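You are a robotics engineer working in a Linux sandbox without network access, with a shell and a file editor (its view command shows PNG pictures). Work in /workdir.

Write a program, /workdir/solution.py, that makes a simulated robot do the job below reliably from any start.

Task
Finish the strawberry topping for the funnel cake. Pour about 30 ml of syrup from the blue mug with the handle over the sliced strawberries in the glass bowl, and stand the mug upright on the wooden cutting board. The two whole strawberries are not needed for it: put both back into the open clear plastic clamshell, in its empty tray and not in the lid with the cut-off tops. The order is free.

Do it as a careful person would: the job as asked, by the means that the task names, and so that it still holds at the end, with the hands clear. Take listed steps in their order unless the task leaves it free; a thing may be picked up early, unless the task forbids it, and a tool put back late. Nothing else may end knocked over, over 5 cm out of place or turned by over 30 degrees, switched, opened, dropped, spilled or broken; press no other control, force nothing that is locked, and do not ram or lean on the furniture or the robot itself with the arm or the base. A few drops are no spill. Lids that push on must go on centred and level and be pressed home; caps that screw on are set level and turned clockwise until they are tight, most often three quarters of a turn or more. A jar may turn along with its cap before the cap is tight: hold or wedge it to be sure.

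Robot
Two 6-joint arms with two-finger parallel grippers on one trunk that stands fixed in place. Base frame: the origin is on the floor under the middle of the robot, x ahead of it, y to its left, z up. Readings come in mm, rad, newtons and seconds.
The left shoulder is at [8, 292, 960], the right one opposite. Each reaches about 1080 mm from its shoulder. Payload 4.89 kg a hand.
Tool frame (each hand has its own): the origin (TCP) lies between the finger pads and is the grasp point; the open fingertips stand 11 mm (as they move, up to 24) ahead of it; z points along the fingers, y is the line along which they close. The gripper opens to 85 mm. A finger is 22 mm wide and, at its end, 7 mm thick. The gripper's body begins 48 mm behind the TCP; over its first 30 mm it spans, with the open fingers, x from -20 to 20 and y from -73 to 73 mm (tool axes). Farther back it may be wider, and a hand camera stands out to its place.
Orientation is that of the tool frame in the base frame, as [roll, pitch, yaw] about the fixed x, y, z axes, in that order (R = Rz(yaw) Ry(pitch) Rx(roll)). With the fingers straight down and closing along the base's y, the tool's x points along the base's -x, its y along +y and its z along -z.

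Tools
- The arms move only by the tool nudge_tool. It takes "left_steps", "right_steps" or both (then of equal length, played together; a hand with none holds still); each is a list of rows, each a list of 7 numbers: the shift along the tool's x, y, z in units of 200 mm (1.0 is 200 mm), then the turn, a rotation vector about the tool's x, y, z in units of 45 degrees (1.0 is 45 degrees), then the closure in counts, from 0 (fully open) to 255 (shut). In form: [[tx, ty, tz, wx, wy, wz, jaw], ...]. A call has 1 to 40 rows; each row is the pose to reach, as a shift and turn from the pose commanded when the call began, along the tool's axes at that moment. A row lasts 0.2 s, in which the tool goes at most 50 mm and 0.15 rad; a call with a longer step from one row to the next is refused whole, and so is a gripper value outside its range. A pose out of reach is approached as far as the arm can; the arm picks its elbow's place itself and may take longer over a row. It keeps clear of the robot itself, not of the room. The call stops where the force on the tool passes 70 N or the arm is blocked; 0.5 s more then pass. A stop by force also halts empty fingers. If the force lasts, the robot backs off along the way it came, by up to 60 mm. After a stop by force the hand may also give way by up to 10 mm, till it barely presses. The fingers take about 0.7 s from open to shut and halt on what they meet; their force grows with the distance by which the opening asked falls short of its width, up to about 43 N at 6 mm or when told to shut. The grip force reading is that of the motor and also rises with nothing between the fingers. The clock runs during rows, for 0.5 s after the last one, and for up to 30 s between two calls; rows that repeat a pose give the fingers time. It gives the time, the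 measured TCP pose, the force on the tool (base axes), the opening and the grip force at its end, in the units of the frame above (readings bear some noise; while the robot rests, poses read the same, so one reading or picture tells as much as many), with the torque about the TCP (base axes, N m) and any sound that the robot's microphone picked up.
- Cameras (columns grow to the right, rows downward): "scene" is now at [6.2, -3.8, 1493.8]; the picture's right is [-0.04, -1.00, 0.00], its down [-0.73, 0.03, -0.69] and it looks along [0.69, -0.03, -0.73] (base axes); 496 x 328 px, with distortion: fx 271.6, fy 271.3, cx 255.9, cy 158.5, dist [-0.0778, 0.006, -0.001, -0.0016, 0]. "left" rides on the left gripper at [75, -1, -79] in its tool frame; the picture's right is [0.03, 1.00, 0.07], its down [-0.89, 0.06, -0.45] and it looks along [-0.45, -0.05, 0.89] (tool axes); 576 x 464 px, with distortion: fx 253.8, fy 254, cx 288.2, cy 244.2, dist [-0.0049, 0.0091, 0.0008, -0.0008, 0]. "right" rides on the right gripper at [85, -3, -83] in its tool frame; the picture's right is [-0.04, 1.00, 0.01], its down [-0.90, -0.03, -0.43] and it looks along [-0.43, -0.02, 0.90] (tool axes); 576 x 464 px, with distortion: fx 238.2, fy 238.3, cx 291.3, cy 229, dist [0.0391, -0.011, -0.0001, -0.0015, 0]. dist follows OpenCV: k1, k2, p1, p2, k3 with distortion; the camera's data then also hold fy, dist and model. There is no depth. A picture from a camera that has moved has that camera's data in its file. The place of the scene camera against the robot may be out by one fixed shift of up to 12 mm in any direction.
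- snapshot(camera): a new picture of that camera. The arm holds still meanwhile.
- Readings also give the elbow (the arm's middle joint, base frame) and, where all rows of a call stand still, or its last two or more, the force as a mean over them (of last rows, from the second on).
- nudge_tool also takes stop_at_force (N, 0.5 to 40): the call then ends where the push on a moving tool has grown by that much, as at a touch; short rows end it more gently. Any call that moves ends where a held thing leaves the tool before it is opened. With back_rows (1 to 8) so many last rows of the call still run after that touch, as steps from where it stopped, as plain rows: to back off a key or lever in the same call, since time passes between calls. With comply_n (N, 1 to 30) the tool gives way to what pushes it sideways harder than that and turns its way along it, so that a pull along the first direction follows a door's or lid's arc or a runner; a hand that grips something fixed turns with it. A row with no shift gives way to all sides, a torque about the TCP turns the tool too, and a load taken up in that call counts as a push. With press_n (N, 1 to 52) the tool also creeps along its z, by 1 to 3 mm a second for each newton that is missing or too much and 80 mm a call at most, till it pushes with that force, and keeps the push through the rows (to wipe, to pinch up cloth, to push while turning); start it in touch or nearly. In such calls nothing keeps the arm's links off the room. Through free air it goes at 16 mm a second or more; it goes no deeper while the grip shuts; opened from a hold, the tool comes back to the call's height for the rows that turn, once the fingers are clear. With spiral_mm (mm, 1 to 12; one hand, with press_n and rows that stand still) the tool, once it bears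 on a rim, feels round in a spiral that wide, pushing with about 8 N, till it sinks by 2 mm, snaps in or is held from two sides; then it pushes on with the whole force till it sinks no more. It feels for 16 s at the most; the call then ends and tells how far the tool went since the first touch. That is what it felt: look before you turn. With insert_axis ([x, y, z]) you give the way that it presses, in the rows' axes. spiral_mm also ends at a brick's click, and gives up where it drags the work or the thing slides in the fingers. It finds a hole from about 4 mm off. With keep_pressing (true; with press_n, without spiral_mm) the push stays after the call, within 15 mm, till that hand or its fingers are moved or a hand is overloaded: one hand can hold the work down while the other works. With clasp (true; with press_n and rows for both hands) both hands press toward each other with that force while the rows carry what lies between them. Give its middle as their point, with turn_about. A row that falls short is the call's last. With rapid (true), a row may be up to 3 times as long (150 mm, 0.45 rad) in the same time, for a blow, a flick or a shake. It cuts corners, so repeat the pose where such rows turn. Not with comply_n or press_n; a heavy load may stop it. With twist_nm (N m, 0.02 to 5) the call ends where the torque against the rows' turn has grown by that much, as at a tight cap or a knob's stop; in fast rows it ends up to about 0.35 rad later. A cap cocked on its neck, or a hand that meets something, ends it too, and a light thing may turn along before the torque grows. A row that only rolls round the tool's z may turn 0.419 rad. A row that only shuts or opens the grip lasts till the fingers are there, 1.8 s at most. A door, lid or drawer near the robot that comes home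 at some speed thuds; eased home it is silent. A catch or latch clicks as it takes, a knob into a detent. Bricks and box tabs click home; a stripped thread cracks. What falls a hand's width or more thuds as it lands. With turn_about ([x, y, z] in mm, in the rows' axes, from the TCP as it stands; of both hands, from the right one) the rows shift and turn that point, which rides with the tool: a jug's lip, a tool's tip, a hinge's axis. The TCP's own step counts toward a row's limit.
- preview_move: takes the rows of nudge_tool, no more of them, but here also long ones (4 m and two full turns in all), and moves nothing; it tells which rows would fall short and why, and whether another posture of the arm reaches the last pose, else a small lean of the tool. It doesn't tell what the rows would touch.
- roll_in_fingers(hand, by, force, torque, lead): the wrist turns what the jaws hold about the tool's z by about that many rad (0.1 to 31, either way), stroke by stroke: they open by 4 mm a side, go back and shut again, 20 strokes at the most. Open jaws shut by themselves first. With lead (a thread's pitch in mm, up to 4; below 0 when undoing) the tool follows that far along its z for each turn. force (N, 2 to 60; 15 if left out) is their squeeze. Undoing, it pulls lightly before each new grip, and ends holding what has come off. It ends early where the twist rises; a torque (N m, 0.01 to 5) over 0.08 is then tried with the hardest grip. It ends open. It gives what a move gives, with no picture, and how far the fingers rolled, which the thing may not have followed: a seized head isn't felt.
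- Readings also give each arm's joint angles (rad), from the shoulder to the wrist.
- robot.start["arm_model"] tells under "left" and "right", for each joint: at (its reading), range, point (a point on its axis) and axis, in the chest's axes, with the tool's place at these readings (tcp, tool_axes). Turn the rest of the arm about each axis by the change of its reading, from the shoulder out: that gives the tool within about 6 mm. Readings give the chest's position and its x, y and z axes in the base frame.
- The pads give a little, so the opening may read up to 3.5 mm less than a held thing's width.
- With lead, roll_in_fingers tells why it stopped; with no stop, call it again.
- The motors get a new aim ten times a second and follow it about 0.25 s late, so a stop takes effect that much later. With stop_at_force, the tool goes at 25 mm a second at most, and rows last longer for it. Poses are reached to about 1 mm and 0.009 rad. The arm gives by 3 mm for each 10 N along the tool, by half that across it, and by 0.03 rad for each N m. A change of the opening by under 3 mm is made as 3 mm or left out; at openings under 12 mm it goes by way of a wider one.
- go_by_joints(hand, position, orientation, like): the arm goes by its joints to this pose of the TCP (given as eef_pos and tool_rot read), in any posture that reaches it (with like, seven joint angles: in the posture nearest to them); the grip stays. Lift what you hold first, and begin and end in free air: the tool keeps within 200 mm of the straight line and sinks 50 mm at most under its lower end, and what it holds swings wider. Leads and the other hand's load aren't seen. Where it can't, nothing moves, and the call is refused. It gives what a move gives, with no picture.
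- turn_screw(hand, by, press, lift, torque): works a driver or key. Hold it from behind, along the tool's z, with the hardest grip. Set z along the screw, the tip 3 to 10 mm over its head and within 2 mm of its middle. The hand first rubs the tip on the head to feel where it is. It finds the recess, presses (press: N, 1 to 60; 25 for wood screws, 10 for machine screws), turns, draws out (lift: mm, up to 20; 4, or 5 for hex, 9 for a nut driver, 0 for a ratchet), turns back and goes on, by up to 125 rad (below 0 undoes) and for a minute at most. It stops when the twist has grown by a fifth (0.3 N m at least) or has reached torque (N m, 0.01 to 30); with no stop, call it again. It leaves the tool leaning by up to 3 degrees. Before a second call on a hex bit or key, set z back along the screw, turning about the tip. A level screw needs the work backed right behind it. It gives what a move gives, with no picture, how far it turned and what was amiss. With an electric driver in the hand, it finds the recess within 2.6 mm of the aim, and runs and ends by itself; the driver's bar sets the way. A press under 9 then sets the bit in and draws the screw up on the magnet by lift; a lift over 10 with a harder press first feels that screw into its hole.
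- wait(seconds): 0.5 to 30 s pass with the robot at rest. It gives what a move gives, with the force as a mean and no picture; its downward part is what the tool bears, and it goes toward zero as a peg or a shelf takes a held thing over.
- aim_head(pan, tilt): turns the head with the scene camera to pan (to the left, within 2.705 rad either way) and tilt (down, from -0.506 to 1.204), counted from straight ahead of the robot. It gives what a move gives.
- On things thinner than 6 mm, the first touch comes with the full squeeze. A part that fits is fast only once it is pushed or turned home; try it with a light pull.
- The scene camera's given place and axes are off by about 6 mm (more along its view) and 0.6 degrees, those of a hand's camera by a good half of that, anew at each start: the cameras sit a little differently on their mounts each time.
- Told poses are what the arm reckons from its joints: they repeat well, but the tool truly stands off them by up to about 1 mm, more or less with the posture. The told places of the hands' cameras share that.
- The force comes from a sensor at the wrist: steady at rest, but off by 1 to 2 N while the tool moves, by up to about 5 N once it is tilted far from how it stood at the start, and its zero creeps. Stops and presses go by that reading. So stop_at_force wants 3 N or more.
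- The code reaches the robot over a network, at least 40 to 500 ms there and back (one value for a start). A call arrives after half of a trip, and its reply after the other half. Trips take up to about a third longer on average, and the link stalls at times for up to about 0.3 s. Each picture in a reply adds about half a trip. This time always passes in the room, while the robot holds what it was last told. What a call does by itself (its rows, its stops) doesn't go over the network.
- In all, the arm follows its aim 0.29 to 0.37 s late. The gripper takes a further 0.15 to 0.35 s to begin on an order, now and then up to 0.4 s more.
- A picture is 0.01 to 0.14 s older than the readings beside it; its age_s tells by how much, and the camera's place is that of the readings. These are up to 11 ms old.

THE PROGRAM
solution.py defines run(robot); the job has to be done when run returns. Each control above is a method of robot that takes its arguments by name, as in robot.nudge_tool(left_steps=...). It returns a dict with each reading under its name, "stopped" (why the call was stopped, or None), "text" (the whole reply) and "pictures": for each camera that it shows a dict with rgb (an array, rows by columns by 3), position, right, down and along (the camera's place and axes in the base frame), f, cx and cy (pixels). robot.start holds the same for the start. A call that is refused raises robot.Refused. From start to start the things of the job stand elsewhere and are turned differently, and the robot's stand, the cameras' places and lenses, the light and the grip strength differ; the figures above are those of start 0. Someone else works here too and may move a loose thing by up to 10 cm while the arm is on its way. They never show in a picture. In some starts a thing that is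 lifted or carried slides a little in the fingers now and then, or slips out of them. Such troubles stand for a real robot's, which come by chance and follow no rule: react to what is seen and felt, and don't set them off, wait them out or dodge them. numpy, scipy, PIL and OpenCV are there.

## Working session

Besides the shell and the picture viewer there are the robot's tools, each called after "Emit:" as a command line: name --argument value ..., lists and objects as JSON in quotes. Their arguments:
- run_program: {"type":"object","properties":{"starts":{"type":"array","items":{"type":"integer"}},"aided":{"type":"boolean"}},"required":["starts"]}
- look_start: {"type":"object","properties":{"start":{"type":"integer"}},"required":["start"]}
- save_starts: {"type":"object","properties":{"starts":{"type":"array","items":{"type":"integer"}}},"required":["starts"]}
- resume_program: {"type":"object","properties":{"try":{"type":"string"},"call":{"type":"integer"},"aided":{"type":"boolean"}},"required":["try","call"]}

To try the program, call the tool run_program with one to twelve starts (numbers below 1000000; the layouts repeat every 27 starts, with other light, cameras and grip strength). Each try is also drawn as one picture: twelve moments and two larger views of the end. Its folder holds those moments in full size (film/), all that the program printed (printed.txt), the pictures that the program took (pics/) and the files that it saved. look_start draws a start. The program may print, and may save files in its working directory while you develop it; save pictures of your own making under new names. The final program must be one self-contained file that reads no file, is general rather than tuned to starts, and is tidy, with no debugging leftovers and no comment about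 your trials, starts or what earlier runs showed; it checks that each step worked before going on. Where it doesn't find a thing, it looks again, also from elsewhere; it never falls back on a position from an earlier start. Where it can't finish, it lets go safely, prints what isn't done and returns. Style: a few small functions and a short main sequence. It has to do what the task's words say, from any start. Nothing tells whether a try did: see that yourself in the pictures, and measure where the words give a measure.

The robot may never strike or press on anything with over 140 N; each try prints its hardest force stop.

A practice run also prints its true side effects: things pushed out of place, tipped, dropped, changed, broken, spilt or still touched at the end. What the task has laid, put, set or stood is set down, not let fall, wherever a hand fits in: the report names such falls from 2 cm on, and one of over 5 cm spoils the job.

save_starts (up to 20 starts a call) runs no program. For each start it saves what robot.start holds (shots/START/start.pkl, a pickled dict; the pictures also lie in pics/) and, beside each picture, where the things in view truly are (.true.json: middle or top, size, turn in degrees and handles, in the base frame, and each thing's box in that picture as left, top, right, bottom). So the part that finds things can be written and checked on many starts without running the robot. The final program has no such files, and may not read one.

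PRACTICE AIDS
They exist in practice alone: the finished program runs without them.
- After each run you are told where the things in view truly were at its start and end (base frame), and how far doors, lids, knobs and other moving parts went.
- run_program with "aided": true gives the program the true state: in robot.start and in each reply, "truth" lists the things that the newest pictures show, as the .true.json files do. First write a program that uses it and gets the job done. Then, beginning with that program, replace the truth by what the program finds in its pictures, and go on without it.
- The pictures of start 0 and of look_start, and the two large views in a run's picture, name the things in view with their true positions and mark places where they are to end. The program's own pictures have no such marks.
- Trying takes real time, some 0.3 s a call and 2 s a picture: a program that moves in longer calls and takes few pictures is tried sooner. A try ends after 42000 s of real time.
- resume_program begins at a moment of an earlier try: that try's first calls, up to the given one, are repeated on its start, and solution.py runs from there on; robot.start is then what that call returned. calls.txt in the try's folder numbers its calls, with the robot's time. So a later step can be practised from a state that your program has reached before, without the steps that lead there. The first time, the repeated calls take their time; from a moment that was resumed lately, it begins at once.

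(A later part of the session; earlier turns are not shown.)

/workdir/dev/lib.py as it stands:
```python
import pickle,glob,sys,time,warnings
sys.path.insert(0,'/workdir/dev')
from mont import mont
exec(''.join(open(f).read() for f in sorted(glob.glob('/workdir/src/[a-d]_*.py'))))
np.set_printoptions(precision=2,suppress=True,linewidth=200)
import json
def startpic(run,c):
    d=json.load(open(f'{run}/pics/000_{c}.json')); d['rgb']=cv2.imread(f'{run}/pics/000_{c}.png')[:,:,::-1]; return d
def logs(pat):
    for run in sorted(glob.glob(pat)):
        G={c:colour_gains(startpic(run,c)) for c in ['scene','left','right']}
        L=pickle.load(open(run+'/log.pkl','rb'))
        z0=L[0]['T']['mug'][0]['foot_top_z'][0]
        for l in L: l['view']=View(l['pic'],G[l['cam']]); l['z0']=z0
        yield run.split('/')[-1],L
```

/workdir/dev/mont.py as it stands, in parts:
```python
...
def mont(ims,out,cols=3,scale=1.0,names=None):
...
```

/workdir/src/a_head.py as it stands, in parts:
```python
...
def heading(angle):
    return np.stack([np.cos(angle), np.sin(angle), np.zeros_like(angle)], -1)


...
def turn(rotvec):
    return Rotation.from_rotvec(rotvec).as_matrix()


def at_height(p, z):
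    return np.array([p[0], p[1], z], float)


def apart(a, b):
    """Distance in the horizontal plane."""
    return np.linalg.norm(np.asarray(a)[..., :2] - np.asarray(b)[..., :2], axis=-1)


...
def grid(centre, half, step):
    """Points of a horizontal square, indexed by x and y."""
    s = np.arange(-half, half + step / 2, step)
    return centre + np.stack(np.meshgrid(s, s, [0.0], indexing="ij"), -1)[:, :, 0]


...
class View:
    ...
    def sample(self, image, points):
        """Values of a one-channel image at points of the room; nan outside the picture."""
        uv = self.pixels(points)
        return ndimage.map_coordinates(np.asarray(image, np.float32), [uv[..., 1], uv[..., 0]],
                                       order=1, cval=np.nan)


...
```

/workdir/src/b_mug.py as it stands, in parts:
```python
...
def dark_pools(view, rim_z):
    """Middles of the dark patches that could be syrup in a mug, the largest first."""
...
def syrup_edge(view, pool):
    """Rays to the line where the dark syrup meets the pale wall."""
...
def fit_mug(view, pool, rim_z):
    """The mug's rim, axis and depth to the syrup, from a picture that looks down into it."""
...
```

```bash
cd /workdir && cat dev/e3.py dev/mont.py dev/inhand.py; cat shots/0/pics/*scene.true.json | head -120
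```

```text
def leaned(az, lean, roll):
    return down(az, lean) @ Rot.from_euler('z', roll).as_matrix()
def prev(A, p, R):
    rows = A.rows(p, R, 100, 0.3)
    return A.r.preview_move(**{A.side + '_steps': [[float(x) for x in r] for r in rows]})['text']
def run(robot):
    L, R = Arm(robot, 'left'), Arm(robot, 'right')
    c = truth(robot, 'strawberry clamshell')[0]; cl = np.array(c['centre']); z0 = c['foot_top_z'][0]
    a = np.radians(c['yaw']); along = np.array([-np.sin(a), np.cos(a), 0])
    R.go([400, -650, 1250], down(0))
    for k, b in enumerate(truth(robot, 'strawberry')):
        L.jaw = 75
        L.go([*b['centre'][:2], z0 + 100], down(0)); robot.snapshot(camera='left')
        L.go([*b['centre'][:2], z0 + 29], down(0), stop_at_force=5); robot.snapshot(camera='left')
        for j in [150, 160, 170, 180, 190]:
            if L.grip(j, 3)['left_gripper_force'] > 3: break
        robot.snapshot(camera='left')
        L.go(L.p + [0, 0, 80], step=15); d = robot.snapshot(camera='left'); print([t for t in d['truth'] if t['name'] == 'strawberry'], L.d['left_finger_gap'], L.d['left_gripper_force'])
        tgt = cl + along * (30 if k else -30); tgt[2] = z0 + 32
        az = np.arctan2(tgt[1] - 420, tgt[0] - 60)
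        L.go(R=leaned(az, 0, 1.3))
        for lean in np.radians([0, 10, 20, 30, 35, 40, 45, 50, 55, 60, 65, 70]):
            t = prev(L, tgt + [10, 0, 70], leaned(az, lean, 2.7)); print(round(np.degrees(lean)), t[:150])
            if 'fall short' not in t: break
        L.go(tgt + [0, 0, 70], leaned(az, lean, 2.7)); robot.snapshot(camera='left')
        L.go(tgt, stop_at_force=4); d = robot.snapshot(camera='left'); print([t for t in d['truth'] if t['name'] == 'strawberry']); robot.snapshot(camera='scene')
        L.grip(120, 3)
        L.go(tgt + [0, 0, 80], step=15); robot.snapshot(camera='left')
        L.go([600, 300, z0 + 200], leaned(0, 0, 1.3))
import sys,cv2,numpy as np,os
def mont(ims,out,cols=3,scale=1.0,names=None):
    H=max(i.shape[0] for i in ims);W=max(i.shape[1] for i in ims)
    T=[]
    for k,i in enumerate(ims):
        t=np.zeros((H,W,3),np.uint8);t[:i.shape[0],:i.shape[1]]=i if i.ndim==3 else i[...,None]
        t=cv2.resize(t,None,fx=scale,fy=scale,interpolation=cv2.INTER_CUBIC if scale>1 else cv2.INTER_AREA)
        if names: cv2.putText(t,str(names[k]),(4,16),0,0.5,(0,255,255),1)
        T.append(t)
    while len(T)%cols: T.append(T[0]*0)
    cv2.imwrite(out,np.vstack([np.hstack(T[i:i+cols]) for i in range(0,len(T),cols)]))
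if __name__=='__main__':
    fs=sys.argv[3:]
    mont([cv2.imread(f) for f in fs],'dev/m.png',int(sys.argv[1]),float(sys.argv[2]),[f.split('/')[1]+' '+os.path.basename(f)[:-4] for f in fs])
import pickle,sys,glob,numpy as np
for f in sys.argv[1:]:
    log=pickle.load(open(f+'/log.pkl','rb'))
    out=[]
    for l in log:
        if l['tag'].startswith('hand') and l['cam']=='right':
            m=[t for t in l['truth'] if t['name']=='mug'][0]
            out.append(f"{l['tag'][5:]}:{np.round(l['R'].T@(m['centre']-l['p'])).astype(int).tolist()} t{m['tilt']} g{l['gap']}")
    print(f[-8:],' '.join(out))
{"time_s": 0.0, "things": [{"name": "mug", "centre": [547.0, -404.0, 950.0], "size": [116.0, 78.0, 95.0], "yaw": -129.0, "tilt": 0, "foot_top_z": [902.0, 997.0], "handles": [[513.0, -446.0, 958.0]], "box": [363, 123, 408, 164]}, {"name": "glass bowl", "centre": [888.0, -92.0, 946.0], "size": [126.0, 126.0, 50.0], "yaw": -89.0, "tilt": 0, "foot_top_z": [920.0, 971.0], "box": [254, 72, 289, 98]}, {"name": "cutting board", "top": [802.0, -123.0, 920.0], "size": [320.0, 124.0], "yaw": -89.0}, {"name": "strawberry", "centre": [598.0, 18.0, 915.0], "size": [30.0, 27.0, 43.0], "yaw": -89.0, "tilt": 85, "foot_top_z": [898.0, 931.0], "box": [236, 142, 246, 155]}, {"name": "strawberry clamshell", "centre": [1086.0, 354.0, 921.0], "size": [120.0, 184.0, 37.0], "yaw": 104.0, "tilt": 0, "foot_top_z": [902.0, 940.0], "box": [148, 57, 178, 85]}, {"name": "strawberry", "centre": [588.0, 357.0, 923.0], "size": [30.0, 27.0, 42.0], "yaw": 79.0, "tilt": 0, "foot_top_z": [902.0, 944.0], "box": [123, 144, 135, 157]}]}
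```

View /workdir/start0/pics/000_scene.png

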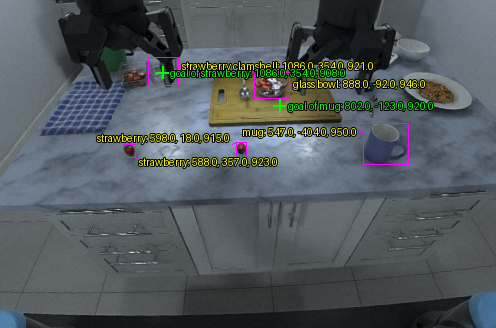

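```bash
cd /workdir && cat > dev/show.py <<'E'
from lib import *
# usage: show.py pattern tags(comma) cols scale
ims=[];names=[]
for run,L in logs(sys.argv[1]):
    for l in L:
        if l['tag'] in sys.argv[2].split(','):
            ims.append(np.clip(l['view'].rgb,0,255).astype(np.uint8)[:,:,::-1]);names.append(run[-2:]+l['tag'])
mont(ims,'dev/m.png',int(sys.argv[3]),float(sys.argv[4]),names)
E
python3 dev/show.py 'runs/010*' mugA 4 0.75
```

```text
(no output)
```

View /workdir/dev/m.png

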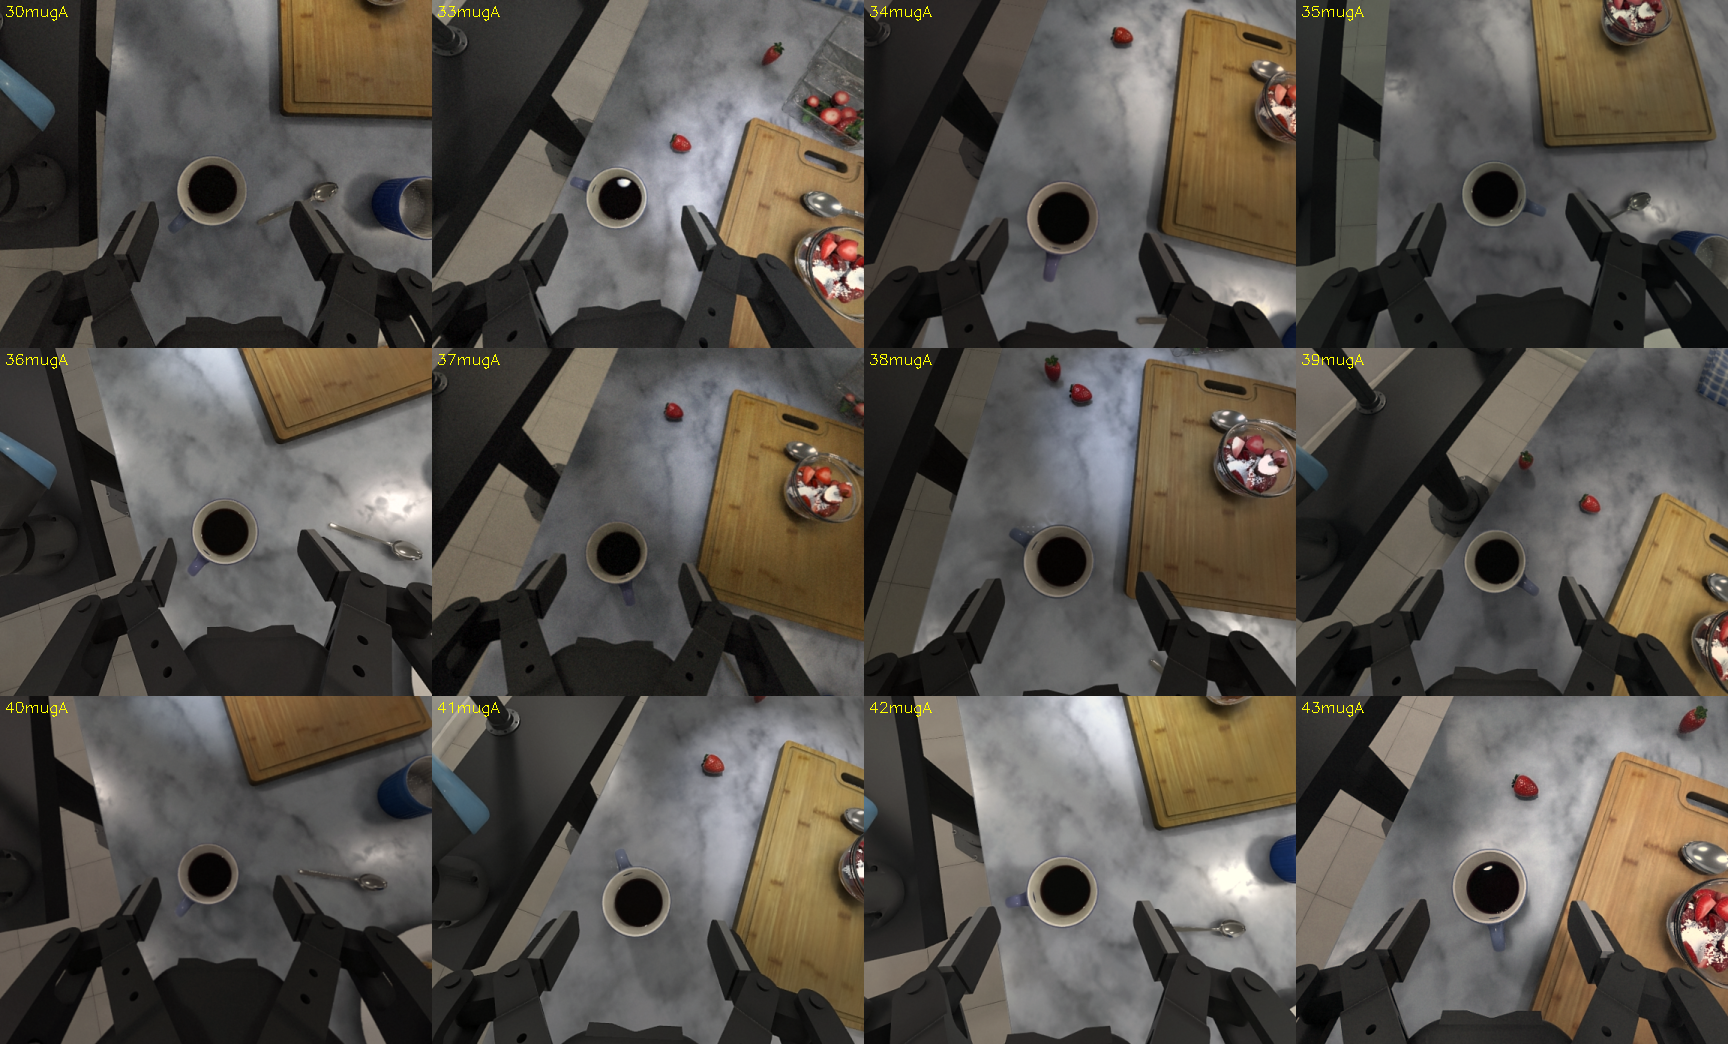

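```bash
cd /workdir && cat > dev/t1.py <<'E'
from lib import *
for run,L in logs('runs/010*[34][23]'):
    for l in L:
        if l['tag'] not in ('mugA','hand_placed'): continue
        t=l['T']['mug'][0]; top=np.array(t['centre'])-19*heading(np.radians(t['yaw']))+47.5*UP
        v=l['view']; P=dark_pools(v,top[2]+6)
        print(run,l['tag'],top,P)
        for p in P: print('  ',len(syrup_edge(v,p)),fit_mug(v,p,top[2]+6))
E
python3 dev/t1.py; python3 dev/show.py 'runs/010*3[0345]' hand_g,hand_0b,hand_58,hand_placed 4 0.75
```

```text
010_start33 mugA [ 513.93 -180.34  998.5 ] [array([ 440.82, -320.98,  960.5 ]), array([ 511.41, -186.82,  960.5 ])]
   95 None
   120 namespace(top=array([ 511.32, -185.35, 1004.84]), axis=array([0.03, 0.01, 1.  ]), depth=np.float64(64.36258635437552), n=(np.int64(120), np.int64(101)), res=np.float64(0.12181879439864929))
010_start33 hand_placed [ 769.83 -254.43 1016.5 ] [array([ 765.26, -254.17,  978.5 ]), array([ 839.4 , -130.16,  978.5 ]), array([ 658.89, -245.52,  978.5 ]), array([ 909.94, -428.92,  978.5 ])]
   120 namespace(top=array([ 765.75, -254.28, 1021.86]), axis=array([ 0.01, -0.01,  1.  ]), depth=np.float64(67.43711645260929), n=(np.int64(120), np.int64(115)), res=np.float64(0.12496646079267748))
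   77 None
   87 None
   118 None
010_start42 mugA [ 483.   -486.67 1002.5 ] [array([ 480.45, -489.44,  964.5 ]), array([ 802.01, -513.39,  964.5 ])]
   120 namespace(top=array([ 480.79, -489.67, 1014.16]), axis=array([0.02, 0.  , 1.  ]), depth=np.float64(58.67234326264165), n=(np.int64(120), np.int64(113)), res=np.float64(0.12101181538625738))
   107 None
010_start42 hand_placed [ 722.22 -303.92 1020.5 ] [array([ 808.53, -207.92,  982.5 ]), array([ 719.77, -305.44,  982.5 ]), array([ 744.64, -406.59,  982.5 ]), array([ 829.57, -454.75,  982.5 ]), array([ 727.53, -481.38,  982.5 ])]
   52 None
   120 namespace(top=array([ 720.08, -305.51, 1031.35]), axis=array([ 0.01, -0.  ,  1.  ]), depth=np.float64(68.90627877265942), n=(np.int64(120), np.int64(113)), res=np.float64(0.10515808962808393))
   89 None
   120 None
   82 None
010_start43 mugA [ 626.1  -145.44  992.5 ] [array([ 567.61, -252.87,  954.5 ]), array([ 626.72, -147.82,  954.5 ]), array([ 764.6 , -158.81,  954.5 ])]
   116 None
   120 namespace(top=array([ 626.14, -147.53,  997.03]), axis=array([0.02, 0.  , 1.  ]), depth=np.float64(64.79705674786139), n=(np.int64(120), np.int64(110)), res=np.float64(0.10492979232172317))
   73 None
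010_start43 hand_placed [ 562.42 -290.51  992.5 ] []
```

View /workdir/dev/m.png

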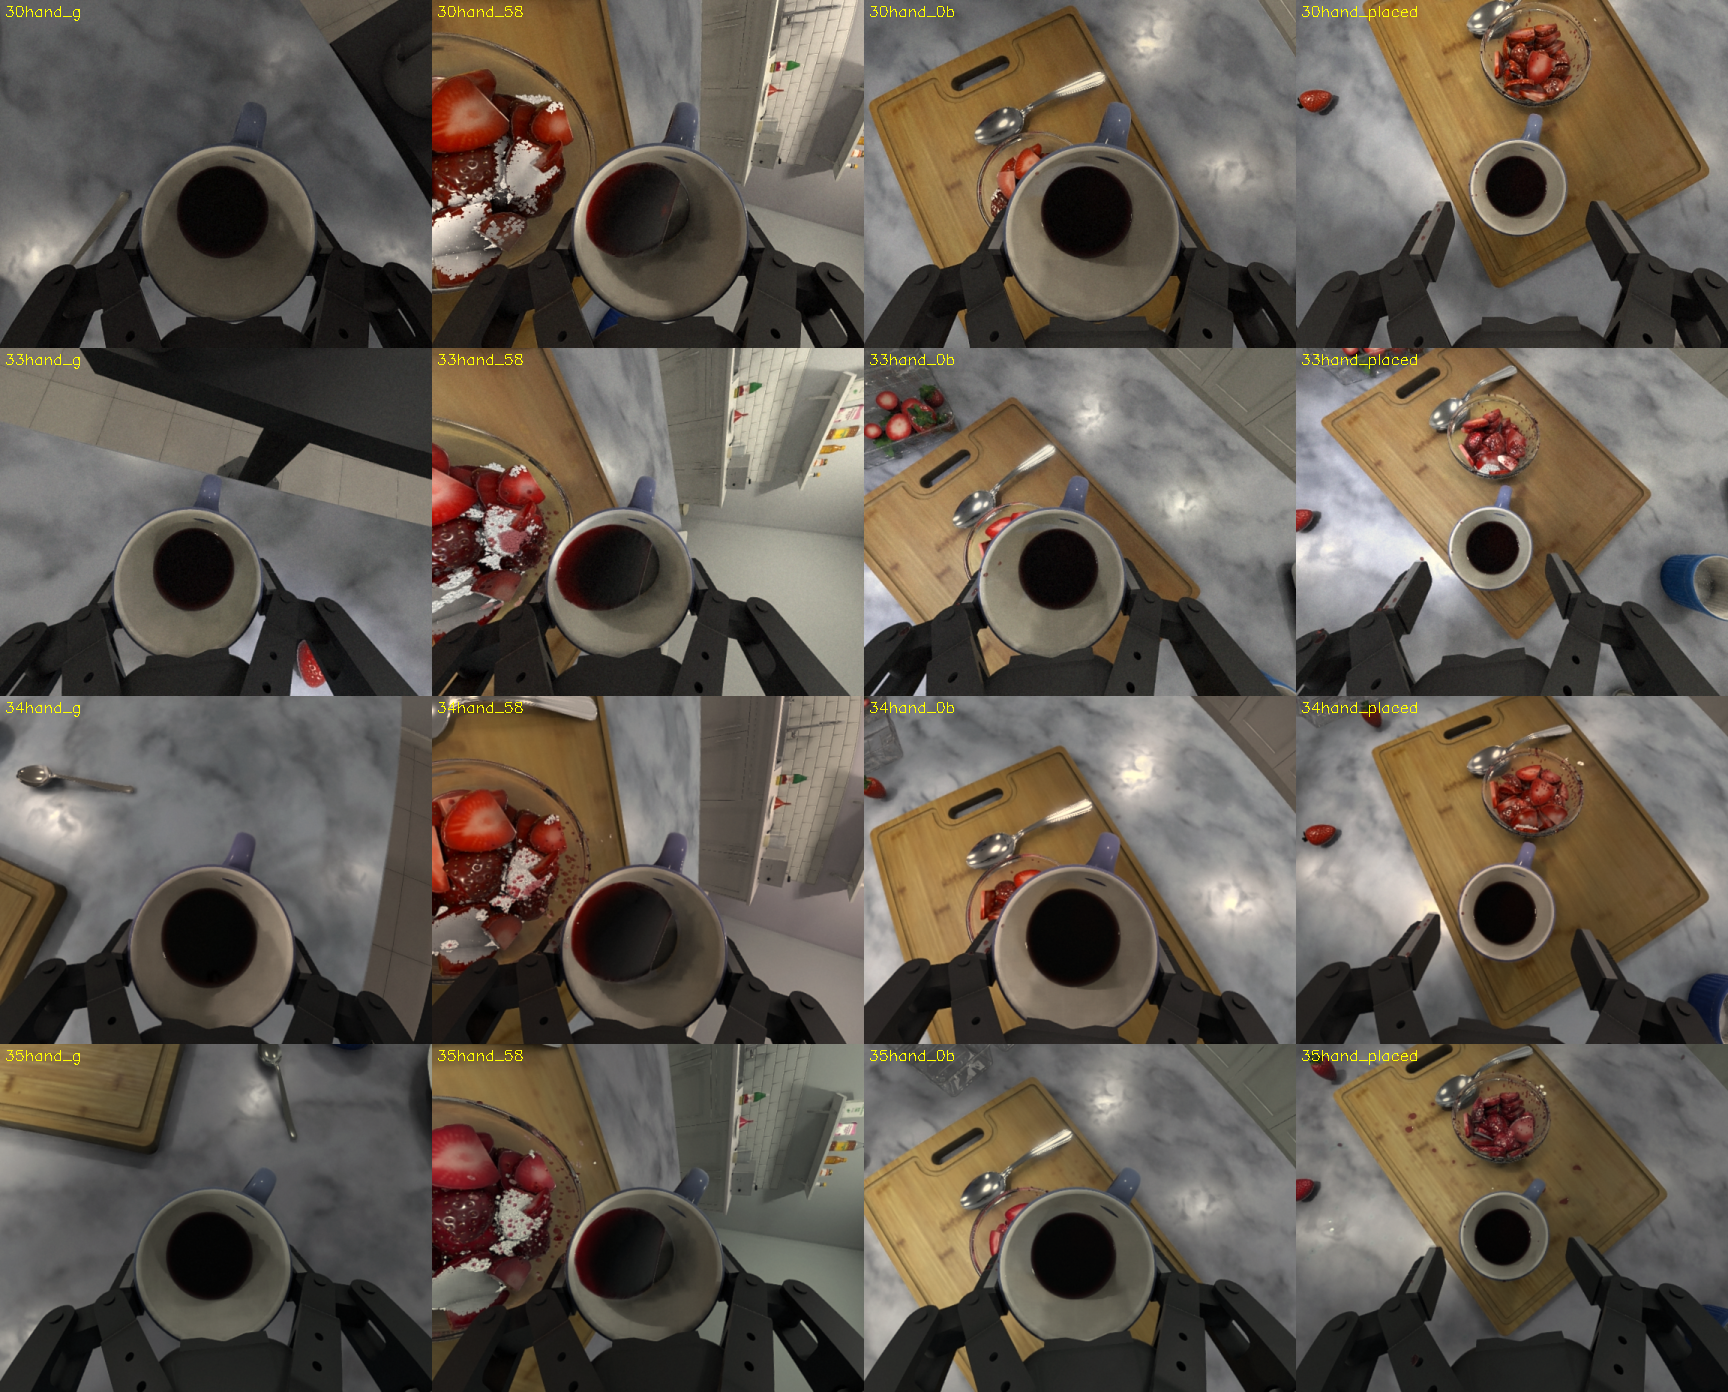

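```bash
cd /workdir && cat > dev/t2.py <<'E'
from lib import *
ims=[];names=[]
for run,L in logs('runs/010*'):
    l=[l for l in L if l['tag']=='sceneL'][0]; v=l['view']
    g=grid(np.array([780,0,l['z0']+18]),640,2.0)[::-1,::-1][80:-100]
    im=np.nan_to_num(np.stack([v.sample(v.rgb[...,k],g) for k in (2,1,0)],-1)).clip(0,255).astype(np.uint8).copy()
    b=l['T']['cutting board'][0]; a=np.radians(b['yaw'])
    px=lambda p:(int((g[0,0,1]-p[1])/2),int((g[0,0,0]-p[0])/2))
    pts=[px(np.array(b['top'])+i*b['size'][0]/2*heading(a)+j*b['size'][1]/2*heading(a+np.pi/2)) for i,j in[(1,1),(1,-1),(-1,-1),(-1,1)]]
    cv2.polylines(im,[np.array(pts)],True,(0,255,0),1)
    ims.append(im);names.append(run[-2:])
mont(ims,'dev/m.png',3,0.9,names)
E
python3 dev/t2.py
```

```text
(no output)
```

View /workdir/dev/m.png

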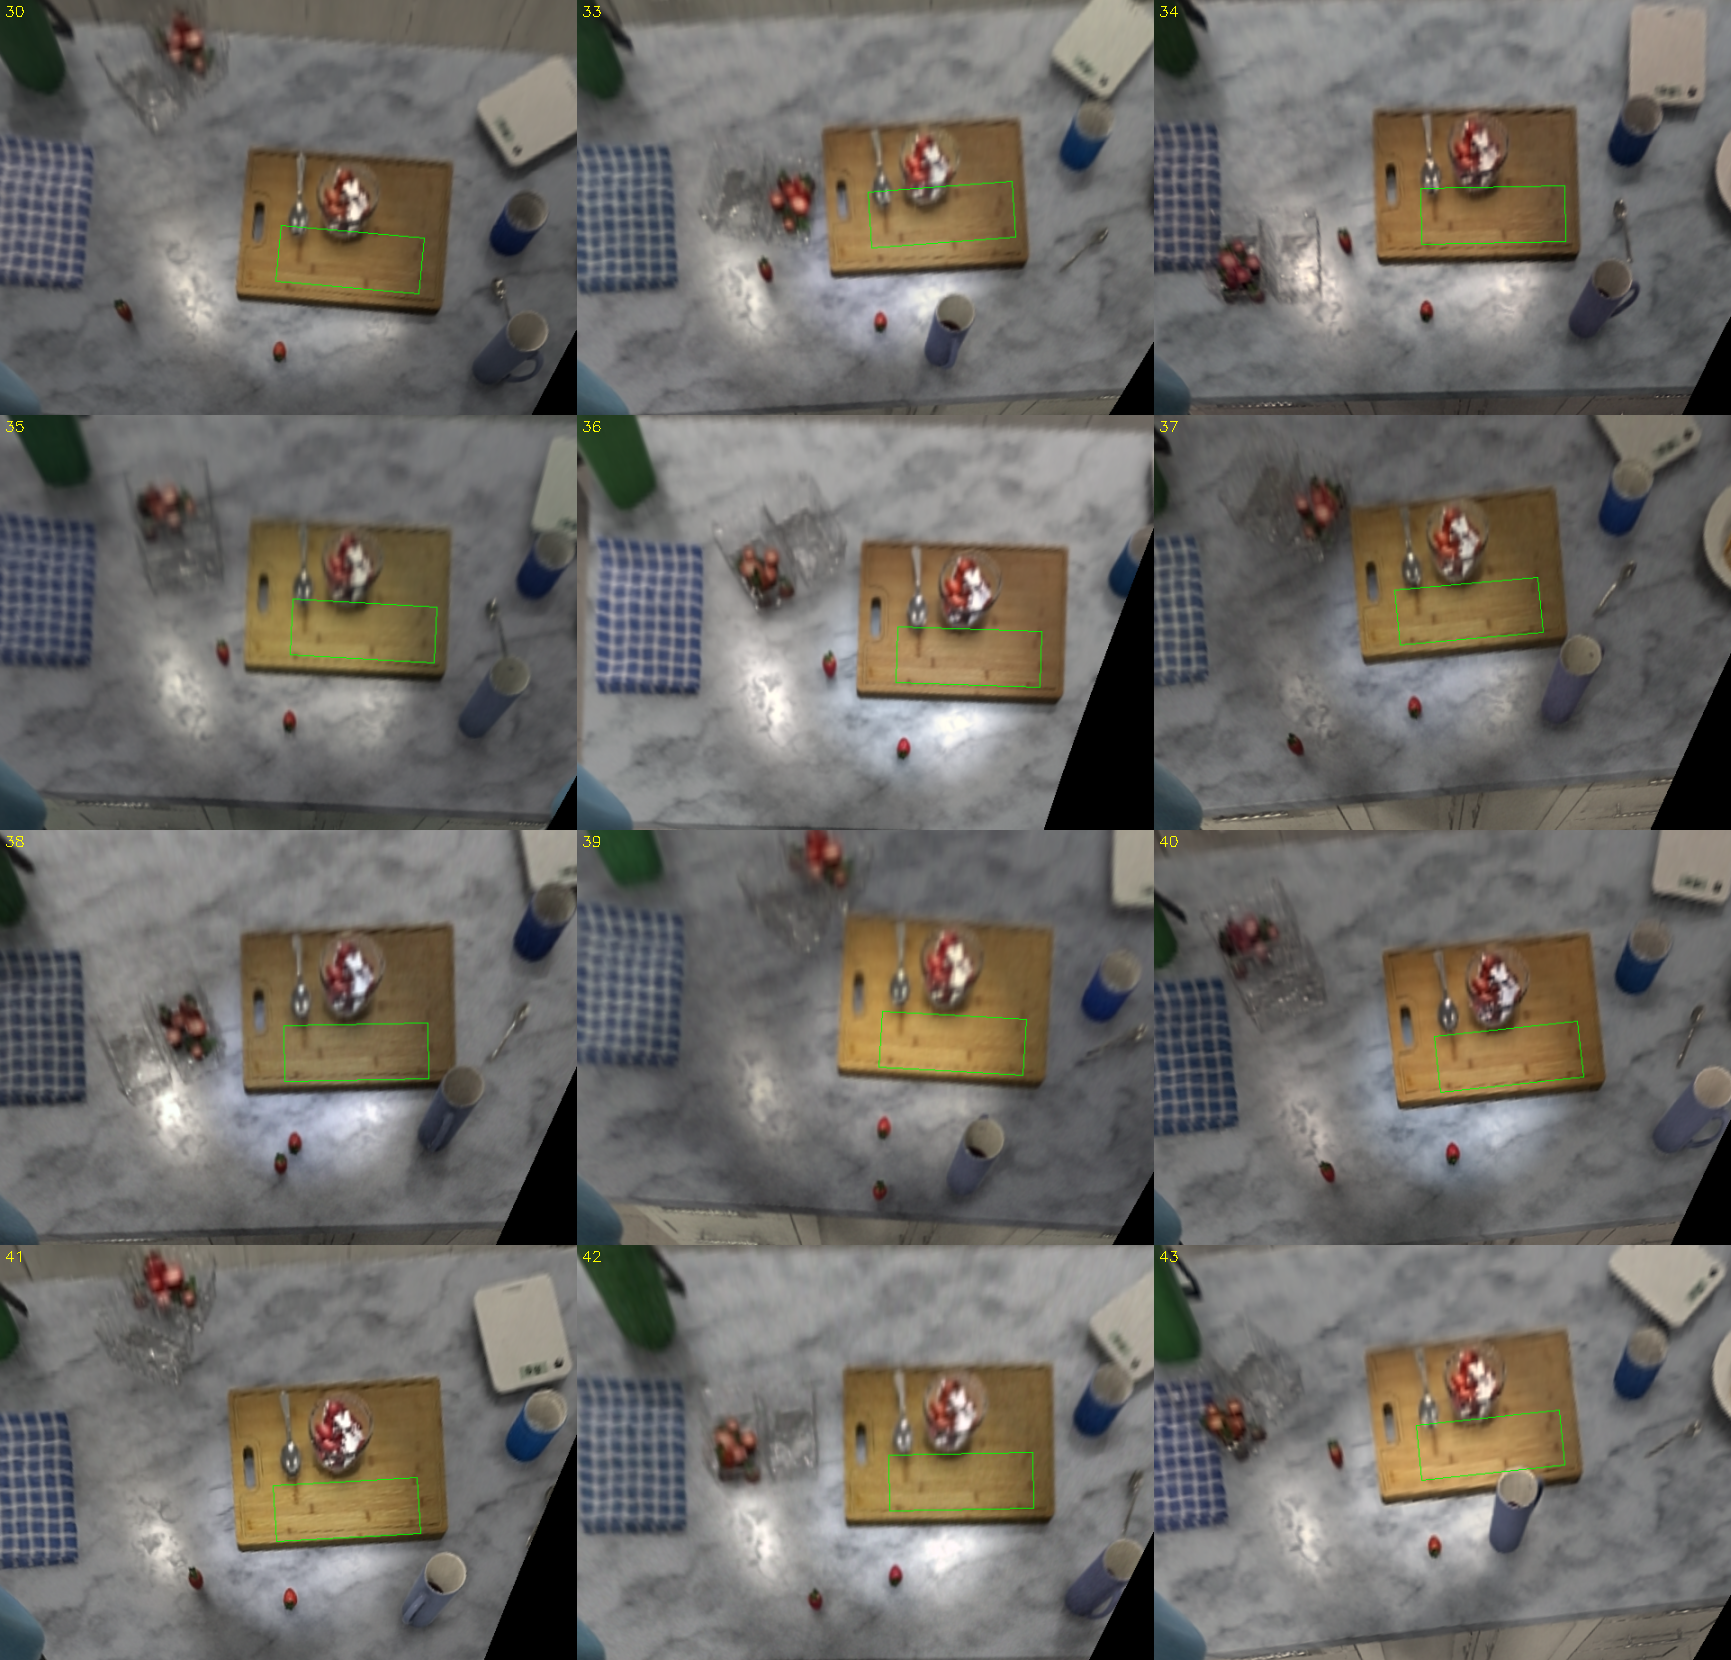

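```bash
cd /workdir && cat > dev/t3.py <<'E'
from lib import *
ims=[];names=[]
for run,L in logs('runs/010*'):
    l=[l for l in L if l['tag']==sys.argv[1]][0]; v=l['view']
    c=l['T']['strawberry clamshell'][0]; a=np.radians(c['yaw'])
    g=grid(np.array([63,0,0.]),170,0.6)[:,60:-60].transpose(1,0,2)@turn(UP*a).T+at_height(c['centre'],l['z0']+float(sys.argv[2]))
    im=np.nan_to_num(np.stack([v.sample(v.rgb[...,k],g) for k in (2,1,0)],-1)); im=(im*130/np.median(im)).clip(0,255).astype(np.uint8).copy()
    ims.append(im);names.append(run[-2:]+' '+str(np.round((v.eye-at_height(c['centre'],l['z0']))@turn(UP*a))))
mont(ims,'dev/m.png',3,1.0,names)
E
python3 dev/t3.py clamB 37
```

```text
(no output)
```

View /workdir/dev/m.png

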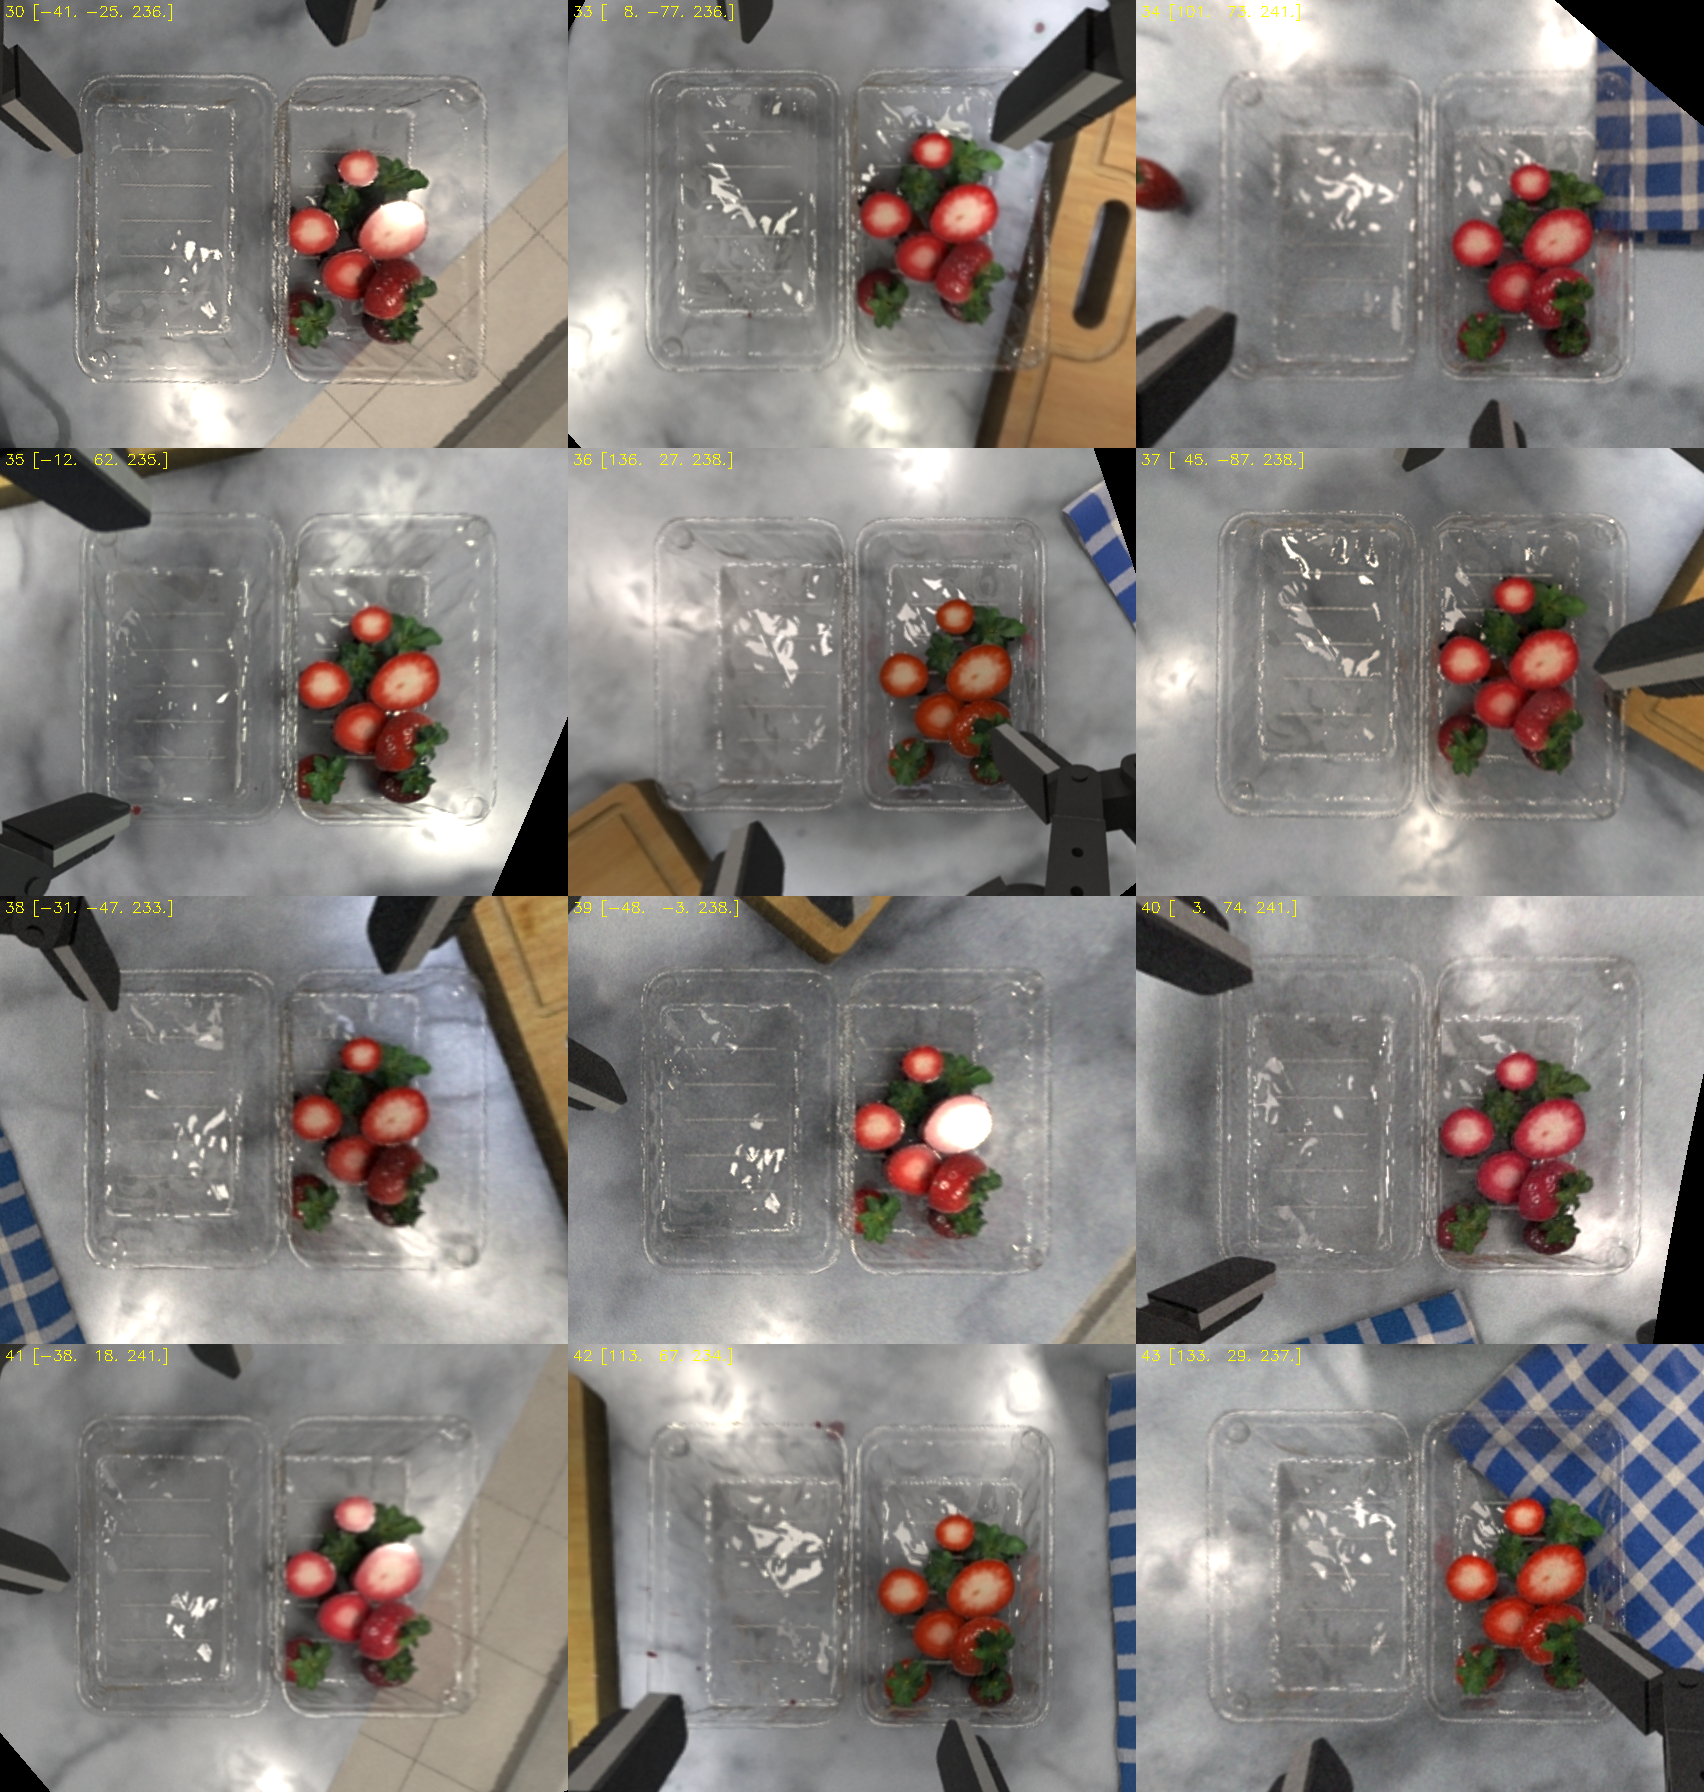

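```bash
cd /workdir && cat > dev/t4.py <<'E'
from lib import *
ims=[];names=[]
for run,L in logs('runs/010*'):
    for k,l in enumerate([l for l in L if l['tag']=='berry']):
        v=l['view']
        c=min(l['T']['strawberry'],key=lambda t:apart(t['centre'],l['p']))
        g=grid(at_height(c['centre'],l['z0']+15),55,0.5)[::-1,::-1]
        im=np.nan_to_num(np.stack([v.sample(v.rgb[...,k],g) for k in (2,1,0)],-1)); im=(im*130/np.median(im)).clip(0,255).astype(np.uint8).copy()
        cv2.drawMarker(im,(110,110),(0,255,255),0,8)
        ims.append(im);names.append(run[-2:]+f" t{c['tilt']} y{c['yaw']:.0f} {c['centre'][2]-l['z0']}")
mont(ims,'dev/m.png',8,1.0,names); print(v.eye-c['centre'])
E
python3 dev/t4.py; cp dev/m.png dev/m2.png; python3 dev/show.py 'runs/010*' bowl 4 0.7
```

```text
[-14.4  74.3 183. ]
```

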